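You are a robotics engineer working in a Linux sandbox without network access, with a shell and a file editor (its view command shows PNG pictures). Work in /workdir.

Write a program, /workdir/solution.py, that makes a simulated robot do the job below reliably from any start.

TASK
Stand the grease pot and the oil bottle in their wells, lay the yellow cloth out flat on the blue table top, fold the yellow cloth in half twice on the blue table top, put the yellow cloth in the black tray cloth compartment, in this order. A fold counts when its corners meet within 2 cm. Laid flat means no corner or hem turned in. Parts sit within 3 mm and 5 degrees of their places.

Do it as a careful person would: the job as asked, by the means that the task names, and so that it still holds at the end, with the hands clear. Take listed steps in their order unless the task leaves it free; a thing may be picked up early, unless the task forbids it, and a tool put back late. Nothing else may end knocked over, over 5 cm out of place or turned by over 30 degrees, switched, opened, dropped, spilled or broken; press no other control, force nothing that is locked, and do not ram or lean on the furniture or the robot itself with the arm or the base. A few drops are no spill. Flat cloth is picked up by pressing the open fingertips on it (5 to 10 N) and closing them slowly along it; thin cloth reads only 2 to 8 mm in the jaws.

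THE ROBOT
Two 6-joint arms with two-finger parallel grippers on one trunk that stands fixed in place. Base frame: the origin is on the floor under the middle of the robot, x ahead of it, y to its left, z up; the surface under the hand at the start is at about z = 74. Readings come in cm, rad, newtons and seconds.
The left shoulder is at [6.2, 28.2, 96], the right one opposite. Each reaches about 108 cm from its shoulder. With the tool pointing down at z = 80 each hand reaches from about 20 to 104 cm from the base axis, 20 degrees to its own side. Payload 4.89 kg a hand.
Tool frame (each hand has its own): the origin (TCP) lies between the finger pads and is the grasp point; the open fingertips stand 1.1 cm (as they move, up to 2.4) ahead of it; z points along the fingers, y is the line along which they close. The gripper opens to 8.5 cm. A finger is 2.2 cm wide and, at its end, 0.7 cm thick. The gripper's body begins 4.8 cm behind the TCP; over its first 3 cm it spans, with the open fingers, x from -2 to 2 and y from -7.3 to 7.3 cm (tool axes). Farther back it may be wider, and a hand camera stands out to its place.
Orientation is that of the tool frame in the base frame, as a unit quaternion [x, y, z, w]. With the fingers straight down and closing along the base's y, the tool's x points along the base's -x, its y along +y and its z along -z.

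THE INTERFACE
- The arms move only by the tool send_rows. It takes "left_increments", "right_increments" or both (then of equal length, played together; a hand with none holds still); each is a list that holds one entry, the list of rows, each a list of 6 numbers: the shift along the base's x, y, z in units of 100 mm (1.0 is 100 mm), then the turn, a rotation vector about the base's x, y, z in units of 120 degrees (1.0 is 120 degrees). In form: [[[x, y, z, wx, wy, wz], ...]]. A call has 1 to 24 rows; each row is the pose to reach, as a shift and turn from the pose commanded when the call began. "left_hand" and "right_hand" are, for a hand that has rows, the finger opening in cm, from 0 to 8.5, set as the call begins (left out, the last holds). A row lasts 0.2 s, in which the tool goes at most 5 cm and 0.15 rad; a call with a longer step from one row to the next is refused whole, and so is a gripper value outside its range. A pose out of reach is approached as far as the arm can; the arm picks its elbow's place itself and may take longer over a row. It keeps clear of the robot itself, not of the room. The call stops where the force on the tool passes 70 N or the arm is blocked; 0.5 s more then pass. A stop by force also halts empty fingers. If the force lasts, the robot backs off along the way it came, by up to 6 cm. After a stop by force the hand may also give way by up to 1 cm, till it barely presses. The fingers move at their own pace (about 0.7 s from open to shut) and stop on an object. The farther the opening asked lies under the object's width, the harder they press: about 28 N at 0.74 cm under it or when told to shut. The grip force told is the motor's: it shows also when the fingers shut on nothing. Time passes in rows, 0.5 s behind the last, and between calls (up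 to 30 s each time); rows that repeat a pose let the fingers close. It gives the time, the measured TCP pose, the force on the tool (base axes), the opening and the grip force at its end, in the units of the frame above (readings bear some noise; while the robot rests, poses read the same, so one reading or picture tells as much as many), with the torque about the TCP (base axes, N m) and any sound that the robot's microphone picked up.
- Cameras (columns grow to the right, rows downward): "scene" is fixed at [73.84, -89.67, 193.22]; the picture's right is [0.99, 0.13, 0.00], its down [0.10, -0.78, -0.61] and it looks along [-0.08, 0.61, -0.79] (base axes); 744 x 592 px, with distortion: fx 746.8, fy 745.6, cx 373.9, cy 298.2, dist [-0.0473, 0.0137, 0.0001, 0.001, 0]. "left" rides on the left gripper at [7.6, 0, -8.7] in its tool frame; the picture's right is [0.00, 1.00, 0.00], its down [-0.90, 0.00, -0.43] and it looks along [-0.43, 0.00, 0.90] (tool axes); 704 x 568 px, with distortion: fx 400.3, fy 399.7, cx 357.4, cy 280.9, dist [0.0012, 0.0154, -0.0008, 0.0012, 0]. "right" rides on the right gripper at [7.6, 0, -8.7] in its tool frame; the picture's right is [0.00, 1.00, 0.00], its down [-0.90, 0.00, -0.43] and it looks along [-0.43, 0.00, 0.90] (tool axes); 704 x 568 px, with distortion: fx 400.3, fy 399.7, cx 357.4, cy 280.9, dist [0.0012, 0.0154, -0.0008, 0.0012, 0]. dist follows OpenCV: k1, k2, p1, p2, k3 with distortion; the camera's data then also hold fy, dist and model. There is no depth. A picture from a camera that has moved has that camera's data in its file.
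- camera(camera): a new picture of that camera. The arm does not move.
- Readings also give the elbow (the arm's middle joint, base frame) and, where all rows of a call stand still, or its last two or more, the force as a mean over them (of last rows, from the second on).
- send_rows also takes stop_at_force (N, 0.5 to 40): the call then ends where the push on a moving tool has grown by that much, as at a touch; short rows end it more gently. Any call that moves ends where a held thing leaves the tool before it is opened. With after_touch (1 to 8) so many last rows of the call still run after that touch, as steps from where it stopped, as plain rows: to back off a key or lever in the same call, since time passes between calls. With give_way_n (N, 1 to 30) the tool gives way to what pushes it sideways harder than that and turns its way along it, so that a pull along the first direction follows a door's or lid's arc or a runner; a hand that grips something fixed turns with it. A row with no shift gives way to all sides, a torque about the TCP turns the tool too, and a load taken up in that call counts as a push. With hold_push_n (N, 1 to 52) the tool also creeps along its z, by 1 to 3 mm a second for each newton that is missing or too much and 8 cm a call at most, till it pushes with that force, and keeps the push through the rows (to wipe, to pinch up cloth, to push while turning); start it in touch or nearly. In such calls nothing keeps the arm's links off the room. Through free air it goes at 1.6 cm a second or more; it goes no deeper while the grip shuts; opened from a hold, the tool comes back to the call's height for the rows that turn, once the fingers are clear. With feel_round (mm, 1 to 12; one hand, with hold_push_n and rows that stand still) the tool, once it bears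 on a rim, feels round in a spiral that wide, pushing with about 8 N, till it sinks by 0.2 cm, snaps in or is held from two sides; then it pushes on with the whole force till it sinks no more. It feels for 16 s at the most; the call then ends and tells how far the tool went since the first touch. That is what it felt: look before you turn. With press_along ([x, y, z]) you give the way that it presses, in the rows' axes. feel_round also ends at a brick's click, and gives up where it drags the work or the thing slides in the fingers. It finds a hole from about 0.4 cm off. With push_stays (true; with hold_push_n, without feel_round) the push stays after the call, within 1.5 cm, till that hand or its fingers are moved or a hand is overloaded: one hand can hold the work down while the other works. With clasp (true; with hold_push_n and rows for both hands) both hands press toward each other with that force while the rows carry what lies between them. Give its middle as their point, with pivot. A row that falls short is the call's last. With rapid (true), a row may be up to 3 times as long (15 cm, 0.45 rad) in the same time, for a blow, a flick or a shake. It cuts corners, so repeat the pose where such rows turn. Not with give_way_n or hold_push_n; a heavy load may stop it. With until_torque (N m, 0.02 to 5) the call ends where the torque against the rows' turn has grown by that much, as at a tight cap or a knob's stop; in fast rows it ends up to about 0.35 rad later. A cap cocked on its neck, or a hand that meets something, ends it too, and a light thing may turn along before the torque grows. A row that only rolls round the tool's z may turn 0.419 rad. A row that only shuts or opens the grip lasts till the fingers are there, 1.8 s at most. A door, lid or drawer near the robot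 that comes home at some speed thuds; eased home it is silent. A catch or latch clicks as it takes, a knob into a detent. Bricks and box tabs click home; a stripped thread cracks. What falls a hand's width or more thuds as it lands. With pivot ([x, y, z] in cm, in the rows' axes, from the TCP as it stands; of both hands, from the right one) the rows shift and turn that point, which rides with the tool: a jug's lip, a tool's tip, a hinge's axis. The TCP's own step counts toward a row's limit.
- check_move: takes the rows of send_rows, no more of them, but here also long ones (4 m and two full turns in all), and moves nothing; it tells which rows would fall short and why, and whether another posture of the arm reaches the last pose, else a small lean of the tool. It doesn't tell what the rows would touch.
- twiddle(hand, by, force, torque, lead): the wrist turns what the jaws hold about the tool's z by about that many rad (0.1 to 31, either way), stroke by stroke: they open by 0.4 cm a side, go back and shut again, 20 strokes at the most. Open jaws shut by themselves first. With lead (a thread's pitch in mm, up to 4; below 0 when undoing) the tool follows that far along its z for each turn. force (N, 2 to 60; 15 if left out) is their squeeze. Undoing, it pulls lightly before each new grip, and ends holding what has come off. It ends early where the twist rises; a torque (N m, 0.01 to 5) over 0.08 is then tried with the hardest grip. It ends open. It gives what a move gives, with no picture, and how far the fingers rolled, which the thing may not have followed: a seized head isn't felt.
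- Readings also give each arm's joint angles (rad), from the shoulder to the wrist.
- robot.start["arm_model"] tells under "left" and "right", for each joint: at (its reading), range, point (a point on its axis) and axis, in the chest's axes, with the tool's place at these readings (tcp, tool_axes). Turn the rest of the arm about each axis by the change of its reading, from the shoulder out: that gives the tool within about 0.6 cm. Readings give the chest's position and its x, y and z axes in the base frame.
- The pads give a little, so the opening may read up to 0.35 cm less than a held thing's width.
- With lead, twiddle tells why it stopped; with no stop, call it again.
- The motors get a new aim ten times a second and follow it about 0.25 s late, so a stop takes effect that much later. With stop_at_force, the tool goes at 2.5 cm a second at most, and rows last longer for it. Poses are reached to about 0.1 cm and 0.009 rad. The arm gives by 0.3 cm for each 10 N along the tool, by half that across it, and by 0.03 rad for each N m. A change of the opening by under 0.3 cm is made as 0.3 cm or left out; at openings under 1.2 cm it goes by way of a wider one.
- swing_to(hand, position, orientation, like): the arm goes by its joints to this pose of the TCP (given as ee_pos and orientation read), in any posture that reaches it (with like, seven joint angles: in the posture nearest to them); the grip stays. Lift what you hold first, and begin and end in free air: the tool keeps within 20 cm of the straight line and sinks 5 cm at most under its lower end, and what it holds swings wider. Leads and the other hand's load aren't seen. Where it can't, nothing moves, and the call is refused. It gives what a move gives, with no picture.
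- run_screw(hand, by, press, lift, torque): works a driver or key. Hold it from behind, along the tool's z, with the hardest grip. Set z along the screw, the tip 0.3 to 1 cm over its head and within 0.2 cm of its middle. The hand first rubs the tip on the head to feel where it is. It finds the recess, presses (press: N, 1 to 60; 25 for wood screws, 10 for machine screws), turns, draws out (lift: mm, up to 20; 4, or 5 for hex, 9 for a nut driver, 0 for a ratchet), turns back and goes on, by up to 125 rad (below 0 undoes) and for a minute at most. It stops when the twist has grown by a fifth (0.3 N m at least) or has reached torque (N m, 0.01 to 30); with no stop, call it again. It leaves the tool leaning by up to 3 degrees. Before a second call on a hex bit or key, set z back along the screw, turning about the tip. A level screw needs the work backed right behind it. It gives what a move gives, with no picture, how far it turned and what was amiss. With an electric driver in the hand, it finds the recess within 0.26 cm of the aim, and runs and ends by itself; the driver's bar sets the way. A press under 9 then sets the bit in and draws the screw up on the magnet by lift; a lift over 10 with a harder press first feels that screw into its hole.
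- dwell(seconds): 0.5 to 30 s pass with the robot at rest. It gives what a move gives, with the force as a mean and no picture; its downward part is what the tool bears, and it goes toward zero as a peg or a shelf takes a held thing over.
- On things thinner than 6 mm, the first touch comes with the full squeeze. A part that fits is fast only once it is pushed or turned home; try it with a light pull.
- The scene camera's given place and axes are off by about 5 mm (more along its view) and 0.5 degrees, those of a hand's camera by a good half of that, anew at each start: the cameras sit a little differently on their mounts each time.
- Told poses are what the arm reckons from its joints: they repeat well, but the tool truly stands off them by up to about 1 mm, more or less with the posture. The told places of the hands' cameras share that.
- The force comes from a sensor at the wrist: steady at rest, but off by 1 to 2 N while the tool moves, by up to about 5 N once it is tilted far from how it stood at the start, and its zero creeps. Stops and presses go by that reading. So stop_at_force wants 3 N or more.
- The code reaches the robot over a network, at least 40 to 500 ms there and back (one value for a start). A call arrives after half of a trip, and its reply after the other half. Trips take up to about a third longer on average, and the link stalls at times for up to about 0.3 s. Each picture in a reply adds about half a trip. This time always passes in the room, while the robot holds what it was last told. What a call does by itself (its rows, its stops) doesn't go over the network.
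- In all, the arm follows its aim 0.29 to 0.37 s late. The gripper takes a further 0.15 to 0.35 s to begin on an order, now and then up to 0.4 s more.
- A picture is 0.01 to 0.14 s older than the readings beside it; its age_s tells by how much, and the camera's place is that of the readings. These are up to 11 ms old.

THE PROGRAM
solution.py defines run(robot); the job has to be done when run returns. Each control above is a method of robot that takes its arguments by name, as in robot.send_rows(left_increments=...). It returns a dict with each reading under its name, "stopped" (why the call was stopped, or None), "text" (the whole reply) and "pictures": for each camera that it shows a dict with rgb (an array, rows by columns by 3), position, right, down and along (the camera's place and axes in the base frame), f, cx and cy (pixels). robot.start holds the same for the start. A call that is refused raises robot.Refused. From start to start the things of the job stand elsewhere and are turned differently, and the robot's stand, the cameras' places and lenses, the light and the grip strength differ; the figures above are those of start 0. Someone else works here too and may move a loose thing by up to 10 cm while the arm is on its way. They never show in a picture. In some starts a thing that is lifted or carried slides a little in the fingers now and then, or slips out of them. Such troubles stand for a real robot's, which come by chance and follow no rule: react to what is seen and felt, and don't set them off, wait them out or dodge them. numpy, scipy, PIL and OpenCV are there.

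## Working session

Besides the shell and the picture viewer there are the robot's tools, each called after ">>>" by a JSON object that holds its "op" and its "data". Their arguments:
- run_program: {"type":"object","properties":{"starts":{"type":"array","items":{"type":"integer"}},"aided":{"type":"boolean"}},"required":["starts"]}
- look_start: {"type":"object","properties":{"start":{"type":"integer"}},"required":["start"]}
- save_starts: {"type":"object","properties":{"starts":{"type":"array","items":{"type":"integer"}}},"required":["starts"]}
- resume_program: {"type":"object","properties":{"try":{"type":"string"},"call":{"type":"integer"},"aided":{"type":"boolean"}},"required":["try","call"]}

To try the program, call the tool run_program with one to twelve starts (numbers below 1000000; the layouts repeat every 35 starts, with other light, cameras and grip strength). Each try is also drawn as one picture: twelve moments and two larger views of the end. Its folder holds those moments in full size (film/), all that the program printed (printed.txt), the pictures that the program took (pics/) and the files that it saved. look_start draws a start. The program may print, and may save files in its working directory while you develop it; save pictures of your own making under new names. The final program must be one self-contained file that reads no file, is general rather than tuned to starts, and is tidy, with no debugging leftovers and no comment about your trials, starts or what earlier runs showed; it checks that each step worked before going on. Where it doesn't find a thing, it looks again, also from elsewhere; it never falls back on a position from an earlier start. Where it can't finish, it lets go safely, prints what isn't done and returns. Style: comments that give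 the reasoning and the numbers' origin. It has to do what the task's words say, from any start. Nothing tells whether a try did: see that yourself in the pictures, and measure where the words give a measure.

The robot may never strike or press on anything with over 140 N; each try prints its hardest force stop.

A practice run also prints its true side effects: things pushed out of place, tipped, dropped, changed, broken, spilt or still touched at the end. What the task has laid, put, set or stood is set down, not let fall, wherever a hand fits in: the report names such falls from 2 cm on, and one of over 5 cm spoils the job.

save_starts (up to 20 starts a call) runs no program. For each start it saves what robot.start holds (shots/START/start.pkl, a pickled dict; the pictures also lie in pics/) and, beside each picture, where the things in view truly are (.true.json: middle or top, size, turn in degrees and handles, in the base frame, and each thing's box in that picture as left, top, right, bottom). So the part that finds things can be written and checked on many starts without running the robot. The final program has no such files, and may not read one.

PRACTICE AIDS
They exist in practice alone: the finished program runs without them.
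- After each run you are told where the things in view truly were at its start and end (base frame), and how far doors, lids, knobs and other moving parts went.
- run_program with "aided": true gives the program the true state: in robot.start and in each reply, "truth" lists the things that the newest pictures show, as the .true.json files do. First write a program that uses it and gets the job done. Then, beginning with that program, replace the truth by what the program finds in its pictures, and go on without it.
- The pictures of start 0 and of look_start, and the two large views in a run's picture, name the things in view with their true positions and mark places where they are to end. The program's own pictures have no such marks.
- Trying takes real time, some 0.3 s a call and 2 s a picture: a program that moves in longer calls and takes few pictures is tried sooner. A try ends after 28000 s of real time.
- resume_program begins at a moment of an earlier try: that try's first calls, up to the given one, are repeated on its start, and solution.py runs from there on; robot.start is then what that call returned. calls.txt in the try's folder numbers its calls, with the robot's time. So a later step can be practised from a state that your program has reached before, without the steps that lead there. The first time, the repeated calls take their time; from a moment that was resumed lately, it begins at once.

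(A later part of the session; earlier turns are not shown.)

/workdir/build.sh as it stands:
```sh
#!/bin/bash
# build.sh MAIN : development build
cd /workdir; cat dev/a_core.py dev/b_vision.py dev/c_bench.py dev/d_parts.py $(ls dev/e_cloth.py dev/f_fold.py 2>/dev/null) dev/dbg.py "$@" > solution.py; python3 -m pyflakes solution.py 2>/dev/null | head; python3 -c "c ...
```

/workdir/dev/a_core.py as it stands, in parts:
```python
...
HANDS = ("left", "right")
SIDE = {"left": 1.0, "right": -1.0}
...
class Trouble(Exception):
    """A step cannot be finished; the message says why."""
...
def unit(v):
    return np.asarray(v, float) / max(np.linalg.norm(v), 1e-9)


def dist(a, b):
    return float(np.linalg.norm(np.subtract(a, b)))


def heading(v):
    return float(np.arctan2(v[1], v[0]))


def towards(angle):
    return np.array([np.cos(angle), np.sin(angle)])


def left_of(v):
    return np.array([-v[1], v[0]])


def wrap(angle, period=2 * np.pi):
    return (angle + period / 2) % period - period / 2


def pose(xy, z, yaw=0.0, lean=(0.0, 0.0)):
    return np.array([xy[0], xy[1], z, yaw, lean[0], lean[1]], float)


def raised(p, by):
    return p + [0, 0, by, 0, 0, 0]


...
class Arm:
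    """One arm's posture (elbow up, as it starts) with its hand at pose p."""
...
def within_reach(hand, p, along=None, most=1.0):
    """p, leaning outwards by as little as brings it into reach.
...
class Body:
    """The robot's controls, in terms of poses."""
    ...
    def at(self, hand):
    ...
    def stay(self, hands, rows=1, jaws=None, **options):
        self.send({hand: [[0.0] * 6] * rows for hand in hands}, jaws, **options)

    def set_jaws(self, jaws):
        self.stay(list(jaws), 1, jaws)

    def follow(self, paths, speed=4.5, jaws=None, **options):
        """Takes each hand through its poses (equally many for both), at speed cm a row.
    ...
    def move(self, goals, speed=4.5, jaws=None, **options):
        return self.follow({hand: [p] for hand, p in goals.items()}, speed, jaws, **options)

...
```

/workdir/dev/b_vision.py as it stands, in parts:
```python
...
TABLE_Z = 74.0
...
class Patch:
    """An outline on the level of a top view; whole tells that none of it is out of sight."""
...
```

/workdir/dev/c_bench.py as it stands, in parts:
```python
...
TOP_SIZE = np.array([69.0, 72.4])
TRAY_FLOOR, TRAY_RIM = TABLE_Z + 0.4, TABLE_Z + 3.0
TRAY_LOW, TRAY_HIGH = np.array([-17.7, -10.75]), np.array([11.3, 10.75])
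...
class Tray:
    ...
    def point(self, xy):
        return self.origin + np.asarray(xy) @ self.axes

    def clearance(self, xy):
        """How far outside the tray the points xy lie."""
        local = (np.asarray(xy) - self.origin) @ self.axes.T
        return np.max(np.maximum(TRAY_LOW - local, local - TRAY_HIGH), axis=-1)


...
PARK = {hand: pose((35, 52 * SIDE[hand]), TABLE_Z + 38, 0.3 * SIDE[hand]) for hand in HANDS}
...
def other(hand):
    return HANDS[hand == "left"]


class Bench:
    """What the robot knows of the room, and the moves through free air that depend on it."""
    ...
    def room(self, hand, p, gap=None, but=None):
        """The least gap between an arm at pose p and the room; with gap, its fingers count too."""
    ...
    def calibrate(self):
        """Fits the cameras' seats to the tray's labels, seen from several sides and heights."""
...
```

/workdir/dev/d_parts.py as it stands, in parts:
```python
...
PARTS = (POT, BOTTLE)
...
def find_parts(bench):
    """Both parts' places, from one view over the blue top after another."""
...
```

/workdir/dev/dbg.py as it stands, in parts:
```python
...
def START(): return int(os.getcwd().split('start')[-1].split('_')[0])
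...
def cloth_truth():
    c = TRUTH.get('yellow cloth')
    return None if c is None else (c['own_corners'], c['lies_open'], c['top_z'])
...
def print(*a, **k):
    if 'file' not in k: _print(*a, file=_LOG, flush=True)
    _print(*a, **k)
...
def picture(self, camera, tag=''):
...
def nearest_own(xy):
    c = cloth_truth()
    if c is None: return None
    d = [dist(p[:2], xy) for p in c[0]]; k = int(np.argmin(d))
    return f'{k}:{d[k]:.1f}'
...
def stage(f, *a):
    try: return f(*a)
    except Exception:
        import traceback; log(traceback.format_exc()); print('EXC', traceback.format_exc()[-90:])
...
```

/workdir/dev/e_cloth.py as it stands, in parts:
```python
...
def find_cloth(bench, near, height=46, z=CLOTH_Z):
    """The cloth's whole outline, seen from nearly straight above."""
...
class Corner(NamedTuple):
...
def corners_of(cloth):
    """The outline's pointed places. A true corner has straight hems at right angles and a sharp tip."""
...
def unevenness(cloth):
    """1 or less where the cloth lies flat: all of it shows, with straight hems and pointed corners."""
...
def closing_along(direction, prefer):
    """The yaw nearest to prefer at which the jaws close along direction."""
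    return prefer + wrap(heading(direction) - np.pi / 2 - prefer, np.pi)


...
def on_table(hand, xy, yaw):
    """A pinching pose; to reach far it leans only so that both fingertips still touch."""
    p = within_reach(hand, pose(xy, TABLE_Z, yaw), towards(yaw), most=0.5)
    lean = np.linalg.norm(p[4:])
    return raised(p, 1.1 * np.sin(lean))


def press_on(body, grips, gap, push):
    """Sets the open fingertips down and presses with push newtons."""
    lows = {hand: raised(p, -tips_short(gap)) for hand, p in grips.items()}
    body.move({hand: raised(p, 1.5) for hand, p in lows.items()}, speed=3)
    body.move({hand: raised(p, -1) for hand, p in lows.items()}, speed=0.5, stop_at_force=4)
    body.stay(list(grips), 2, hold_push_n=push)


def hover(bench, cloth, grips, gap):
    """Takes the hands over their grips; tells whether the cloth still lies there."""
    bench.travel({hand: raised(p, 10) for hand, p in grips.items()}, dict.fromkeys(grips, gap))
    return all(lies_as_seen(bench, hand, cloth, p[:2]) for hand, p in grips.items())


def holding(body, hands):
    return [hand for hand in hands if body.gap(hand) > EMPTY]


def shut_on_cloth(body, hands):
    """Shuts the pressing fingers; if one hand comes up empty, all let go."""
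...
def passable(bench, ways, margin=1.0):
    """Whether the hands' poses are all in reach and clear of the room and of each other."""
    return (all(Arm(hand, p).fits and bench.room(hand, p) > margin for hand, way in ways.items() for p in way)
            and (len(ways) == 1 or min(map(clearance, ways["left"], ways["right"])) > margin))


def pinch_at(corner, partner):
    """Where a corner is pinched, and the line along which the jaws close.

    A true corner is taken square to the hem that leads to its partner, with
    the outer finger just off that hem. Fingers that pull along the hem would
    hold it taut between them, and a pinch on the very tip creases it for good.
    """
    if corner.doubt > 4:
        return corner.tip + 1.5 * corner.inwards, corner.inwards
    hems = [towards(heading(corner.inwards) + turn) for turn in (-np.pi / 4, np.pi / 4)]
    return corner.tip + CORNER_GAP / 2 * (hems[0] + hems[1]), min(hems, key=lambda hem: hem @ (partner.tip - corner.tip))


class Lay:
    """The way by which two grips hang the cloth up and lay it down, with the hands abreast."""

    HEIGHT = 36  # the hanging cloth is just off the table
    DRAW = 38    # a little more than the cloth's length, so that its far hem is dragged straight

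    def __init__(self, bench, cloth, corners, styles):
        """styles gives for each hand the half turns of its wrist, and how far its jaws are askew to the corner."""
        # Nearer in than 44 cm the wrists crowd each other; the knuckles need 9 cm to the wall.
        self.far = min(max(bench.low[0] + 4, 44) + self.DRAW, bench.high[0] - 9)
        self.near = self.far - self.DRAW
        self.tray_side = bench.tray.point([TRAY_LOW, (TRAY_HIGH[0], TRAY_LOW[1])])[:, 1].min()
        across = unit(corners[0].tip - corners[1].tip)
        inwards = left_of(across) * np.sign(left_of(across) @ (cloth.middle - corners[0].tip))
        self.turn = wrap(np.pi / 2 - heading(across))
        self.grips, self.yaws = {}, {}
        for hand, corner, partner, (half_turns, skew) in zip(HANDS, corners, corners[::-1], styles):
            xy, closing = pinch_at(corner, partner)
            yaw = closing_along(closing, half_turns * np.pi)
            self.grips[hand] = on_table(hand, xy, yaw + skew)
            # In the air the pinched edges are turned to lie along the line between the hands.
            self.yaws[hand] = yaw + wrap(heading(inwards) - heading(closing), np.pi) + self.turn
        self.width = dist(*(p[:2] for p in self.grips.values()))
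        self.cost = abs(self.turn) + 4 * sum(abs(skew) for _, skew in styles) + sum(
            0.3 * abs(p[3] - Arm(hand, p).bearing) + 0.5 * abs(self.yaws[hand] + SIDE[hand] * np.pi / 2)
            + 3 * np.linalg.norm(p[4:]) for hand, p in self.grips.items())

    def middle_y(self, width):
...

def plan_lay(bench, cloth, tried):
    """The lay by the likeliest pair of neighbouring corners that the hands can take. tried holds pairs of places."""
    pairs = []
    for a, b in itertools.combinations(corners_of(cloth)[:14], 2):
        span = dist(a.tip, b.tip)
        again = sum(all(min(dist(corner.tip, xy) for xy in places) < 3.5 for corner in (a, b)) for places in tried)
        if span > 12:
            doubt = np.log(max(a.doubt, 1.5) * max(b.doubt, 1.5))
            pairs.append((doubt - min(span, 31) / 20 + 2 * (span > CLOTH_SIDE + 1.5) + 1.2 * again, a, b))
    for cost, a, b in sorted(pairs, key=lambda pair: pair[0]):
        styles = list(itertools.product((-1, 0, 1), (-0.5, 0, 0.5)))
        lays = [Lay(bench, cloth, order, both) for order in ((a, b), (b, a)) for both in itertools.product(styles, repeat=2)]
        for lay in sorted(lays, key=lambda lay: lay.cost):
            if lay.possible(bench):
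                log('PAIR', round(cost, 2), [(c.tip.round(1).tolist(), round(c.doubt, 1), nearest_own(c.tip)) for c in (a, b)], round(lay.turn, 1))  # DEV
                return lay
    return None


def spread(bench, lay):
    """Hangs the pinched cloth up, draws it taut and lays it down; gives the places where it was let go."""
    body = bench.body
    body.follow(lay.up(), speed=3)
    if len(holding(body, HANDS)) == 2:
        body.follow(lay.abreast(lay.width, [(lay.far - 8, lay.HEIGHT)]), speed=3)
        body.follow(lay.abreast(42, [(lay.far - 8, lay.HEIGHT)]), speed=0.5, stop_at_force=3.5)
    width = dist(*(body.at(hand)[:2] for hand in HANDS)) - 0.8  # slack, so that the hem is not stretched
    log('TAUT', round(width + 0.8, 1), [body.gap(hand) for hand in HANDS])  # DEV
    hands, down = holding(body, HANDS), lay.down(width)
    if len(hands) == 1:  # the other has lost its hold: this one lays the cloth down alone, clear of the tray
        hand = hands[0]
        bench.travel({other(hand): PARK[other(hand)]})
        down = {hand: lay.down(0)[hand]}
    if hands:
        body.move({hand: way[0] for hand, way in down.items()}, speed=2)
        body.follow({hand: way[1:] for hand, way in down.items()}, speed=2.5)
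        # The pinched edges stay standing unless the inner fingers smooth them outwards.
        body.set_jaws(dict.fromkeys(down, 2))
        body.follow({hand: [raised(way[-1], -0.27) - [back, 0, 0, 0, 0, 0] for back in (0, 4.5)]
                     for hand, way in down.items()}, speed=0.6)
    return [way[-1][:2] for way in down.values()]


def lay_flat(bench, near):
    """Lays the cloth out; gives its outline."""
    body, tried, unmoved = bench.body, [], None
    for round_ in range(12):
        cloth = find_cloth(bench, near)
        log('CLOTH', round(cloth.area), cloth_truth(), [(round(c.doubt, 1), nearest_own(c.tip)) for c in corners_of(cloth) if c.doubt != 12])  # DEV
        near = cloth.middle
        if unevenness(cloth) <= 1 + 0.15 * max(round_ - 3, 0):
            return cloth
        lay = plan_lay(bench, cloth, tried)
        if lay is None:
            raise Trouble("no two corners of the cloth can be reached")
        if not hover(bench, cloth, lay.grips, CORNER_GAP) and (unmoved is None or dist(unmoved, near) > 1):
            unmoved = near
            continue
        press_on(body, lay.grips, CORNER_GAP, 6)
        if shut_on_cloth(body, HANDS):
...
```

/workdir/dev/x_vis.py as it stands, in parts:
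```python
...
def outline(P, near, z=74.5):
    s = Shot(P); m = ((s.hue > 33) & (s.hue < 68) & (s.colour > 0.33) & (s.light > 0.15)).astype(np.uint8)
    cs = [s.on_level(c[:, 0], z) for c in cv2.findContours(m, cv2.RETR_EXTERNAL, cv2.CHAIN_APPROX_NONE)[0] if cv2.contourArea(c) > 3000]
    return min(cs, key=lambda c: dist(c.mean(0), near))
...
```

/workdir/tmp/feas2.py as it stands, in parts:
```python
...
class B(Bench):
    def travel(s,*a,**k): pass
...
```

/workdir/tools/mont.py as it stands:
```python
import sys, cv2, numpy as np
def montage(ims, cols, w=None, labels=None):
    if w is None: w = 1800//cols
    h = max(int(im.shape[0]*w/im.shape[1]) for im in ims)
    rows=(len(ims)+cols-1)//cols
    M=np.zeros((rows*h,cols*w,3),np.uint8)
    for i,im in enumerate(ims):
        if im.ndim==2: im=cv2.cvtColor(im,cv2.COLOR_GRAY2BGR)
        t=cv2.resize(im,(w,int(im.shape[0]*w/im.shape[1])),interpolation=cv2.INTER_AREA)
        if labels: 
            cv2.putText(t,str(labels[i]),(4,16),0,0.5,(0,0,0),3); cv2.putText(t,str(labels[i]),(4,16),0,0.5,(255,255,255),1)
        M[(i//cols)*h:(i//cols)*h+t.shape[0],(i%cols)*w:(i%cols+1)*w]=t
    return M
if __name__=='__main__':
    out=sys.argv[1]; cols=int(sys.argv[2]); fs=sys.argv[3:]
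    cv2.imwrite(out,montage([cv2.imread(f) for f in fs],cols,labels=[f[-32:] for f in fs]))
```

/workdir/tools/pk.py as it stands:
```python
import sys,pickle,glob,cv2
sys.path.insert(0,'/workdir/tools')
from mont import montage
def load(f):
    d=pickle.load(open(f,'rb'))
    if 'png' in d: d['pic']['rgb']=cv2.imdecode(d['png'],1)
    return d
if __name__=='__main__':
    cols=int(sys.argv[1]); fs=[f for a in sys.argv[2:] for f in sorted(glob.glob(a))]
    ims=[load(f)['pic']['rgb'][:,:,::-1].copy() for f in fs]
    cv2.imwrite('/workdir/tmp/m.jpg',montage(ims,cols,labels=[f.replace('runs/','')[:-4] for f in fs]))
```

```bash
cd /workdir; cat dev/d_parts.py; cat tmp/feas2.py
```

```text
# ---------------------------------------------------------------------------
# The grease pot and the oil bottle. Both are round, so each is found by the
# coloured mark on its top (lid, nozzle) and may be gripped from any side.
# ---------------------------------------------------------------------------

class Part(NamedTuple):
    name: str
    width: float
    height: float
    mark: tuple        # hue from, hue to, least saturation, least brightness
    mark_height: float
    mark_width: float
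    well: tuple        # in the tray's frame


POT = Part("grease pot", 4.2, 5.4, (95, 165, 0.17, 0.15), 5.0, 4.25, (-14.35, 1.78))
BOTTLE = Part("oil bottle", 3.0, 8.4, (340, 374, 0.45, 0.12), 6.85, 1.5, (-14.35, -4.02))
PARTS = (POT, BOTTLE)
WELL_DEPTH = 1.9
HOLD_HEIGHT = 3.0  # fingertips over a part's foot: they clear the tray's 2.6 cm walls


def part_in(bench, shot, part, near, size):
    """Where the shot shows the part upright, or None."""
    found = []
    for floor in (TABLE_Z, TRAY_FLOOR):
        view = TopView(shot, near, size, floor + part.mark_height, min(500 / size, 25))
        mask = view.hued(*part.mark) & view.within(bench.low, bench.high)
        for mark in view.patches(mask, 0.5 * part.mark_width**2):
            on_tray = bench.tray.clearance(mark.middle) < 0
            if mark.whole and abs(mark.width - part.mark_width) < 0.5 and on_tray == (floor == TRAY_FLOOR):
                found.append(mark)
    if not found:
        return None
    xy = max(found, key=lambda mark: mark.area).middle
    bench.posts[part.name] = xy, part.width / 2, TRAY_FLOOR + part.height
    return xy


def find_parts(bench):
    """Both parts' places, from one view over the blue top after another."""
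    places, middle = {}, (bench.low + bench.high) / 2
    for offset, yaw in (((0, 18), 0), ((-14, 20), 0), ((14, 14), 0.5), ((0, -14), 0), ((-12, 0), -0.8), ((14, -12), 0)):
        shot = bench.look(bench.nearer(middle + offset), middle + offset, 52, yaw)
        for part in PARTS:
            xy = part_in(bench, shot, part, middle + offset, 80)
            if xy is not None:
                places.setdefault(part, xy)
        if len(places) == len(PARTS):
            break
    return places


def foot_of(bench, xy):
    return TRAY_FLOOR if bench.tray.clearance(xy) < 0 else TABLE_Z


def grip_at(xy, floor, yaw, lean):
    """The pose that holds an upright part standing at xy.

    The fingers lean only about the line along which they close, so the pads
    stay upright; their middle, 1.2 cm behind the tips, lies on the part's axis.
    """
    way = towards(yaw)
    return pose(xy + 1.2 * np.sin(lean) * way, floor + HOLD_HEIGHT + 1.1 * abs(np.sin(lean)), yaw, lean * way)


def carry_way(bench, hand, part, pick, place):
    """The lowest way from pick to over the well that clears everything, or None: a short fall if the part slips."""
    for lift in (4.7, 6.8, 9.9):  # over the tray, the pot, the bottle
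        ends = [raised(pick, lift), raised(place, pick[2] + lift - place[2])]
        way = [ends[0], *between(*ends, 12)]
        for k, p in enumerate(way):
            p[4:] = (pick[4:] @ towards(pick[3])) * towards(p[3])  # keeps the part upright
        low_posts = [(xy, radius) for name, (xy, radius, top) in bench.posts.items()
                     if name != part.name and top > TABLE_Z + lift - 0.5]
        if all(Arm(hand, p).fits and bench.room(hand, p, part.width, part.name) > 0.8
               and all(dist(p[:2], xy) > radius + part.width / 2 + 1.2 for xy, radius in low_posts) for p in way):
            return way
    return None


def plan_carry(bench, part, xy):
    """The hand, the yaws at the part and at the well, and the lean, with the most room and the least lean."""
    well, plans = bench.tray.point(part.well), []
    for hand, quarter, lean in itertools.product(HANDS, (-1, 1), np.arange(-0.6, 0.61, 0.1)):
        yaw_in = bench.tray.turn + quarter * np.pi / 2  # jaws across the row of wells
        place = grip_at(well, TRAY_FLOOR, yaw_in, lean)
        if not Arm(hand, place).fits or bench.room(hand, place, part.width + 0.8, part.name) < 0.4:
            continue
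        for yaw in np.arange(-2.4, 2.41, 0.3):
            pick = grip_at(xy, foot_of(bench, xy), yaw, lean)
            if Arm(hand, pick).fits and Arm(hand, pick).stretch < LONGEST - 1.5:
                room = bench.room(hand, pick, part.width + 2.4, part.name)
                cost = 8 * abs(lean) + 0.3 * abs(yaw - yaw_in) + Arm(hand, pick).stretch / 40 - min(room, 2.5)
                if room > 0.2:
                    plans.append((cost, hand, yaw, yaw_in, lean, pick, place))
    for _, hand, yaw, yaw_in, lean, pick, place in sorted(plans, key=lambda plan: plan[0]):
        if carry_way(bench, hand, part, pick, place):
            return hand, yaw, yaw_in, lean
    raise Trouble(f"the {part.name} cannot be reached")


def holds(body, hand, part):
    return body.squeeze(hand) > 5 and abs(body.gap(hand) - part.width) < 0.5


def let_go(body, hand, part):
    body.set_jaws({hand: part.width + 0.9})
    body.move({hand: raised(body.at(hand), part.height - HOLD_HEIGHT + 2)}, speed=1.5)


def pick_up(bench, hand, part, xy, yaw, lean):
    """Grips the part; gives the pose, or None if the part is not (or no longer) there."""
    body = bench.body
    xy = part_in(bench, bench.look(hand, xy, 24, yaw), part, xy, 24)
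    if xy is None:
        return None
    pick = grip_at(xy, foot_of(bench, xy), yaw, lean)
    over = raised(pick, part.height - HOLD_HEIGHT + 1.5)
    if not Arm(hand, pick).fits or bench.room(hand, pick, part.width + 2.4, part.name) < 0:
        return None
    bench.travel({hand: over})
    body.set_jaws({hand: part.width + 2.4})
    still = part_in(bench, bench.shoot(hand), part, xy, 12)
    log('PART', part.name, xy.round(2), still, TRUTH.get(part.name, {}).get('centre'))  # DEV
    if still is None or dist(still, xy) > 0.7:
        return None
    if body.move({hand: pick}, speed=0.5, stop_at_force=5):
        body.set_jaws({hand: part.width - 0.5})  # a firm grip that does not squeeze the bottle out
        if holds(body, hand, part):
            return pick
    body.set_jaws({hand: part.width + 2.4})
    body.move({hand: over}, speed=1.5)
    return None


def lower_into_well(body, hand, place):
    """Lowers the held part till it touches. On the well's rim it tries again in a ring round the aim.

    A part that has slid down in the fingers touches higher, on the rim and in
    the well alike; then the well shows as the deeper of two levels.
    """
    def touch(offset):
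        aim = place + [*offset, 0, 0, 0, 0]
        body.move({hand: raised(aim, body.at(hand)[2] - aim[2])}, speed=1)
        body.move({hand: raised(aim, -0.5)}, speed=0.3, stop_at_force=4)
        log('LOWER', offset.round(2), round(body.at(hand)[2] - place[2], 2))  # DEV
        return body.at(hand)[2] - place[2]

    offsets = [np.zeros(2)] + [radius * towards(k * np.pi / 3) for radius in (0.17, 0.33) for k in (0, 3, 1, 4, 2, 5)]
    levels = []
    for offset in offsets:
        levels.append(touch(offset))
        if levels[-1] < max(WELL_DEPTH - 0.5, max(levels) - 1.2):
            return True
        body.move({hand: raised(body.at(hand), WELL_DEPTH + 0.3)}, speed=1)
        if min(levels) < levels[-1] - 1.2:
            if touch(offsets[np.argmin(levels)]) < levels[-1] - 1.2:
                return True
            body.move({hand: raised(body.at(hand), WELL_DEPTH + 0.3)}, speed=1)
            levels = [levels[-1]] * len(levels)
    return False


def stand_in_well(bench, part):
    body = bench.body
    for _ in range(6):
        xy = find_parts(bench).get(part)
        if xy is None:
            raise Trouble(f"the {part.name} is not to be seen upright on the blue top")
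        hand, yaw, yaw_in, lean = plan_carry(bench, part, xy)
        log('PLAN', part.name, hand, np.round([yaw, yaw_in, lean], 2), xy.round(1))  # DEV
        # Seen by the same hand, turned as at the well, so that the camera's last errors cancel.
        bench.find_tray(hand, yaw_in)
        pick = pick_up(bench, hand, part, xy, yaw, lean)
        if pick is None:
            continue
        place = grip_at(bench.tray.point(part.well), TRAY_FLOOR, yaw_in, lean)
        way = carry_way(bench, hand, part, pick, place)
        if way and body.move({hand: way[0]}, speed=1.5) and body.follow({hand: way[1:]}, speed=3) and holds(body, hand, part):
            body.picture(hand, 'carried')  # DEV
            if not lower_into_well(body, hand, place):
                body.follow({hand: way[::-1]}, speed=3)
                body.move({hand: raised(pick, -0.5)}, speed=0.5, stop_at_force=4)
        elif holds(body, hand, part):
            body.move({hand: raised(body.at(hand), -12)}, speed=0.5, stop_at_force=4)
        let_go(body, hand, part)
        if in_well(bench, hand, part, yaw_in):
            return
    raise Trouble(f"the {part.name} does not go into its well")


def in_well(bench, hand, part, yaw=0.0):
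    shot = bench.find_tray(hand, yaw)
    well = bench.tray.point(part.well)
    xy = part_in(bench, shot, part, well, 16)
    log('INWELL', part.name, None if xy is None else (xy - well).round(2), well.round(2), TRUTH.get(part.name, {}).get('centre'))  # DEV
    return xy is not None and dist(xy, well) < 0.45
exec(open('/workdir/tools/off.py').read())
T=pickle.load(open('/workdir/tmp/tables.pkl','rb')); DEV={}
def log(*a):
    if 'plan' in a[0]: print('  ',*a)
class B(Bench):
    def travel(s,*a,**k): pass
def hover(*a): return False
def rect(m,a,b):
    P=np.array([[-a,-b],[a,-b],[a,b],[-a,b]])/2+m
    return Patch(np.vstack([np.linspace(P[k],P[(k+1)%4],100,endpoint=False) for k in range(4)]))
for c in T:
    c=np.array(c); b=B(None); b.low,b.high=c-TOP_SIZE/2,c+TOP_SIZE/2; b.tray=Tray(c+[-12.75,23.5],0)
    for p in PARTS: b.posts[p.name]=(b.tray.point(p.well),p.width/2,TRAY_FLOOR+p.height)
    near=min(max(b.low[0]+4,44)+38,b.high[0]-9)-38
    print(c)
    for sg in ((1,),(-1,)):
        DEV['signs']=sg
        try: fold_across(b,rect([near+13.5,c[1]-10],31.3,31.3))
        except Trouble as e: print('  ',sg,e)
    try: fold_along(b,rect([c[0]-12.75,c[1]-10],15.6,31.3))
    except Trouble as e: print('  ',e)
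    x=c[0]-12.75; wall=c[1]+12.75; Y=np.array([0,1.0])
    P={'left':pose((x,wall-15-2),75,0,-0.85*Y),'right':within_reach('right',pose((x,wall-21),74,1.57,0.3*Y))}
    P2=[pose((x,wall-4),79,0,-0.85*Y),pose((x,wall+11),79,0,-0.85*Y),pose((x,wall+15),75.9,0,-0.7*Y)]
    print('   wedge',[(round(Arm(h,p).stretch),Arm(h,p).fits,round(b.room(h,p),1)) for h,p in P.items()],round(clearance(*P.values()),1),[(round(Arm('left',p).stretch),round(b.room('left',p),1)) for p in P2])
```

```bash
cd /workdir; cp dev/e_cloth.py dev/old_e_cloth_029.txt; cp dev/f_fold.py dev/old_f_fold_029.txt
python3 - <<'EOF'
s=open('dev/e_cloth.py').read()
a=s.index('def pinch_at'); b=s.index('def plan_lay')
s=s[:a]+'''def pinch_at(corner, partner):
    """Where a corner is pinched, and the line along which the jaws close.

    A pinch creases the cloth for good, and near a tip nothing weighs the crease
    down. So the ridge is raised well inside, along the hem that leads to the partner.
    """
    V = DEV['v']
    if corner.doubt > 4:
        return corner.tip + 3.0 * corner.inwards, corner.inwards
    deep, along = sorted((towards(heading(corner.inwards) + turn) for turn in (-np.pi / 4, np.pi / 4)),
                         key=lambda hem: hem @ (partner.tip - corner.tip))
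    return corner.tip + V['along'] * along + V['deep'] * deep, along if V.get('cross') else deep


class Lay:
    """The way by which two grips hang the cloth up and lay it down, with the hands abreast."""

    HEIGHT = 34  # the hanging cloth is off the table

    def __init__(self, bench, cloth, corners, styles):
        """styles gives for each hand the half turns of its wrist, and how far its jaws are askew to the corner."""
        # Nearer in, the wrists crowd each other.
        self.middle_x = max(bench.low[0] + 23, 59)
        self.tray_side = bench.tray.point([TRAY_LOW, (TRAY_HIGH[0], TRAY_LOW[1])])[:, 1].min()
        across = unit(corners[0].tip - corners[1].tip)
        self.way = np.sign(left_of(across) @ (cloth.middle - corners[0].tip))  # along x, with the gripped hem leading
        inwards = left_of(across) * self.way
        if DEV['v'].get('flip'): self.way *= -1
        self.turn = wrap(np.pi / 2 - heading(across))
        self.grips, self.yaws = {}, {}
        for hand, corner, partner, (half_turns, skew) in zip(HANDS, corners, corners[::-1], styles):
            xy, closing = pinch_at(corner, partner)
            yaw = closing_along(closing, half_turns * np.pi)
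            self.grips[hand] = on_table(hand, xy, yaw + skew)
            # In the air the ridges are turned to lie along the line between the hands.
            self.yaws[hand] = yaw + wrap(heading(across if DEV['v'].get('cross') else inwards) - heading(closing), np.pi) + self.turn
        self.width = dist(*(p[:2] for p in self.grips.values()))
        self.cost = abs(self.turn) + 4 * sum(abs(skew) for _, skew in styles) + sum(
            0.3 * abs(p[3] - Arm(hand, p).bearing) + 0.5 * abs(self.yaws[hand] + SIDE[hand] * np.pi / 2)
            + 3 * np.linalg.norm(p[4:]) for hand, p in self.grips.items())

    def middle_y(self, width):
        """The fold that follows needs some room between the cloth and the tray."""
        return self.tray_side - max(22.75, width / 2 + 8)

    def abreast(self, width, stations):
        """Both hands' poses at these (way gone past the middle, height, lean), so far apart."""
        return {hand: [within_reach(hand, pose((self.middle_x + self.way * gone, self.middle_y(width) + SIDE[hand] * width / 2),
                                               TABLE_Z + z, self.yaws[hand], (self.way * lean, 0)))
                       for gone, z, lean in stations] for hand in HANDS}

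    def up(self):
        start = np.mean([p[:2] for p in self.grips.values()], axis=0)
        end, ways = np.array([self.middle_x - 10 * self.way, self.middle_y(self.width)]), {hand: [] for hand in HANDS}
        for share in np.linspace(0, 1, 9)[1:]:
            turned = np.clip((share - 0.25) / 0.75, 0, 1)
            across = towards(np.pi / 2 - self.turn * (1 - turned)) * (self.width / 2 - min(0.5, 2 * share))
            for hand, grip in self.grips.items():
                ways[hand].append(within_reach(hand, pose(
                    start + turned * (end - start) + SIDE[hand] * across, TABLE_Z + self.HEIGHT * min(1, 1.6 * share),
                    grip[3] + turned * (self.yaws[hand] - grip[3]))))
        return ways

    def down(self, width):
        V = DEV['v']; hang = 31.3 - V['deep'] - V['gap'] / 2 * (not V.get('cross'))
        first = [(-20, hang + 3, 0), (-17, hang - 1, 0), (-4, hang / 2, 0)]
        return self.abreast(width, first + {
            'back': [(8, 4.5, 0), (11, V['deep'] - 0.5, 0), (12.3 - V['deep'], 0.8, 0), (9, 0.8, 0)],
            'plain': [(6, 4, 0), (10, 0.8, 0)],
            'lean': [(6, 5, 0.5), (10, 2.5, 0.5), (11, 1.0, 0.5)],
            'high': [(6, 4.5, 0), (11, 3.5, 0), (12, 2.8, 0)]}[V['end']])

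    def possible(self, bench):
        return (all(bench.room(hand, p, DEV['v']['gap']) > 0.1 and Arm(hand, p).fits for hand, p in self.grips.items())
                and clearance(*self.grips.values()) > 1 and passable(bench, self.down(31.3 - 2 * DEV['v']['along'])) and passable(bench, self.up()))


'''+s[b:]
a=s.index('def spread')
s=s[:a]+'''def spread(bench, lay):
    """Hangs the pinched cloth up, draws it taut and lays it down; gives the places where it was let go."""
    body = bench.body; V = DEV['v']
    body.follow(lay.up(), speed=3)
    if len(holding(body, HANDS)) == 2 and not (V.get('cross') and lay.width > 17):
        body.follow(lay.abreast(lay.width, [(-10, lay.HEIGHT, 0)]), speed=3)
        body.follow(lay.abreast(40, [(-10, lay.HEIGHT, 0)]), speed=0.5, stop_at_force=3.5)
    width = dist(*(body.at(hand)[:2] for hand in HANDS)) - (2.2 if V.get('cross') else 0.8)  # slack, so that the hem is not stretched
    log('TAUT', round(width + 0.8, 1), round(lay.width, 1), lay.way, [body.gap(hand) for hand in HANDS])  # DEV
    hands, down = holding(body, HANDS), lay.down(width)
    if len(hands) == 1:  # the other has lost its hold: this one lays the cloth down alone, clear of the tray
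        hand = hands[0]
        bench.travel({other(hand): PARK[other(hand)]})
        down = {hand: lay.down(0)[hand]}
    if hands:
        body.move({hand: way[0] for hand, way in down.items()}, speed=2)
        body.follow({hand: way[1:3] for hand, way in down.items()}, speed=2.5)
        body.follow({hand: way[3:] for hand, way in down.items()}, speed=1.2)
        body.picture(hands[0], 'held')  # DEV
        ahead = np.r_[lay.way, 0, 0, 0, 0, 0]
        if V['end'] in ('back', 'plain'):
            body.move({hand: raised(way[-1], -1.5) for hand, way in down.items()}, speed=0.4, stop_at_force=4)
            body.stay(hands, 2, dict.fromkeys(hands, 1.3))
            body.stay(hands, 2, hold_push_n=4)
            body.stay(hands, 4, dict.fromkeys(hands, V['gap'] + 0.5), hold_push_n=4)
            body.move({hand: body.at(hand) + 3 * ahead for hand in hands}, speed=0.7, hold_push_n=4)
            body.move({hand: raised(body.at(hand), 6) for hand in hands})
        else:
            body.set_jaws(dict.fromkeys(hands, 4))
            body.move({hand: raised(body.at(hand), 7) for hand in hands}, speed=2)
        body.picture(hands[0], 'released')  # DEV
    return [way[-1][:2] for way in down.values()]


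def lay_flat(bench, near):
    """Lays the cloth out; gives its outline."""
    body, tried, unmoved = bench.body, [], None
    gap = DEV['v']['gap']; flat = 0
    for round_ in range(8):
        cloth = find_cloth(bench, near)
        log('CLOTH', round(cloth.area), cloth_truth(), [(round(c.doubt, 1), nearest_own(c.tip)) for c in corners_of(cloth) if c.doubt != 12])  # DEV
        near = cloth.middle
        unevenness(cloth); flat += cloth.area > 800
        if flat == 3 or round_ == 7:
            return cloth
        lay = plan_lay(bench, cloth, tried)
        if lay is None:
            raise Trouble("no two corners of the cloth can be reached")
        if not hover(bench, cloth, lay.grips, gap) and (unmoved is None or dist(unmoved, near) > 1):
            unmoved = near
            continue
        press_on(body, lay.grips, gap, 6)
        if shut_on_cloth(body, HANDS):
            tried = [spread(bench, lay)]
            near = np.mean(tried[0], axis=0) - [11 * lay.way, 0]
        else:
            tried.append([p[:2] for p in lay.grips.values()])
    raise Trouble("the cloth does not come to lie flat")
'''
open('dev/e_cloth.py','w').write(s)
open('dev/e20.py','w').write('''VAR = [dict(along=4.5, deep=3.75, gap=3.5, end='back'), dict(along=4.5, deep=3.0, gap=3.0, end='back'), dict(along=3.0, deep=3.75, gap=3.5, end='back'),
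       dict(along=4.5, deep=5.0, gap=3.5, end='back'), dict(along=4.5, deep=3.75, gap=3.5, end='lean'), dict(along=4.5, deep=3.0, gap=3.0, end='lean'),
       dict(along=4.5, deep=3.75, gap=3.5, end='plain'), dict(along=4.5, deep=2.4, gap=3.0, end='plain'), dict(along=5, deep=1.3, gap=2.6, end='plain'),
       dict(along=5, deep=0.2, gap=3.0, end='high', flip=True), dict(along=5.5, deep=1.6, gap=3.5, end='high', cross=True), dict(along=5, deep=1.3, gap=2.6, end='high', flip=True)]
def main(robot):
    bench = Bench(Body(robot)); DEV['bench'] = bench
    DEV['v'] = VAR[(START() // 35) % 12]; log('VAR', DEV['v'])
    bench.calibrate(); find_parts(bench)
    lay_flat(bench, (bench.low + bench.high) / 2 + [-5, -3])
def run(robot): stage(main, robot)
''')
EOF
cat > tmp/feas3.py <<'EOF'
exec(open('/workdir/tools/off.py').read())
T=pickle.load(open('/workdir/tmp/tables.pkl','rb')); DEV={}
exec(open('/workdir/dev/e20.py').read().split('def main')[0])
def log(*a): pass
def rect(m,a,b):
    P=np.array([[-a,-b],[a,-b],[a,b],[-a,b]])/2+m
    return Patch(np.vstack([np.linspace(P[k],P[(k+1)%4],100,endpoint=False) for k in range(4)]))
for c in T:
    c=np.array(c); b=Bench(None); b.low,b.high=c-TOP_SIZE/2,c+TOP_SIZE/2; b.tray=Tray(c+[-12.75,23.5],0)
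    for p in PARTS: b.posts[p.name]=(b.tray.point(p.well),p.width/2,TRAY_FLOOR+p.height)
    m=np.array([max(b.low[0]+23,59),c[1]-10]); cl=rect(m,31.3,31.3); out=[]
    for v in (0,4,10):
        DEV['v']=VAR[v]
        for sx in (-1,1):
            pair=[Corner(m+[sx*15.6,sy*15.6],-unit([sx,sy]),1) for sy in (1,-1)]
            st=list(itertools.product((-1,0,1),(0,)))
            out.append(sum(Lay(b,cl,pair,both).possible(b) for both in itertools.product(st,repeat=2)))
    print(c,out)
EOF
python3 tmp/feas3.py; cat tools/mock.py | head -60
```

```text
[ 54.8 -31.3] [3, 4, 3, 4, 2, 0]
[ 54.8 -11.3] [3, 3, 3, 3, 2, 2]
[54.8 -6.3] [3, 3, 3, 3, 2, 2]
[54.8 -1.3] [3, 3, 3, 3, 2, 2]
[59.8 -6.3] [3, 3, 3, 3, 2, 2]
[59.8  3.7] [3, 3, 3, 3, 2, 2]
[ 64.8 -11.3] [3, 3, 3, 3, 2, 2]
[64.8 -1.3] [3, 3, 3, 3, 2, 2]
[64.8  3.7] [3, 3, 3, 3, 2, 2]
[ 69.8 -11.3] [3, 3, 3, 3, 2, 2]
[69.8 -6.3] [3, 3, 3, 3, 2, 2]
[ 74.8 -31.3] [3, 0, 3, 0, 4, 0]
[ 74.8 -11.3] [3, 3, 3, 3, 2, 2]
[79.8 -6.3] [3, 3, 3, 3, 2, 2]
[79.8  3.7] [3, 3, 3, 3, 2, 2]
"kinematic stand-in for the robot, to catch plain bugs"
import sys, pickle, numpy as np, runpy, os, copy
from scipy.spatial.transform import Rotation as R
class Refused(Exception): pass
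class Mock:
    Refused = Refused
    def __init__(s, n):
        s.start = pickle.load(open(f'/workdir/shots/{n}/start.pkl', 'rb'))
        import json, glob
        s.start['truth'] = [t for f in glob.glob(f'/workdir/shots/{n}/pics/*.true.json') for t in json.load(open(f))['things']]
        for t in s.start['truth']:
            if t['name'] == 'yellow cloth': s.cl = t
        s.r = {k: v for k, v in s.start.items() if k not in ('pictures', 'truth')}; s.n = 0
    def send_rows(s, **k):
        s.r = copy.deepcopy(s.r); s.r['stopped'] = None; s.r['text'] = ''; s.n += 1
        for h in ('left', 'right'):
            if h + '_increments' in k:
                rows = np.array(k[h + '_increments'][0]); assert 1 <= len(rows) <= 24
                d = np.diff(np.vstack([np.zeros(6), rows]), axis=0)
                assert np.linalg.norm(d[:, :3], axis=1).max() <= 0.5, 'long row'
                q = R.from_rotvec(np.vstack([np.zeros(3), rows[:, 3:]]) * np.radians(120))
                assert (q[1:] * q[:-1].inv()).magnitude().max() <= 0.15, 'long turn'
                s.r[h + '_ee_pos'] = list(np.array(s.r[h + '_ee_pos']) + rows[-1, :3] * 10)
                s.r[h + '_orientation'] = list((q[-1] * R.from_quat(s.r[h + '_orientation'])).as_quat())
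                if h + '_hand' in k: s.r[h + '_finger_gap'] = max(k[h + '_hand'], 0.2)
        if s.n > 12: s.cl['lies_open'] = 1; s.cl['own_corners'] = [[75, -28, 74.1], [75, 3, 74.1], [44, 3.1, 74.1], [44, -28.1, 74.1]]
        return s.r
    def camera(s, camera): return dict(pictures=s.start['pictures'], truth=s.start['truth'])
    def dwell(s, seconds): return s.r
n = int(sys.argv[1]); os.makedirs(f'/workdir/tmp/mock_start{n}', exist_ok=True); os.chdir(f'/workdir/tmp/mock_start{n}')
runpy.run_path('/workdir/solution.py')['run'](Mock(n % 35)); print('mock ok')
```

```bash
cd /workdir; ./build.sh dev/e20.py; python3 -c "print([420+35*i+l for i,l in enumerate([0,1,4,5,6,7,12,13,29,33,8,2])])"
```

```text
[420, 456, 494, 530, 566, 602, 642, 678, 729, 768, 778, 807]
```

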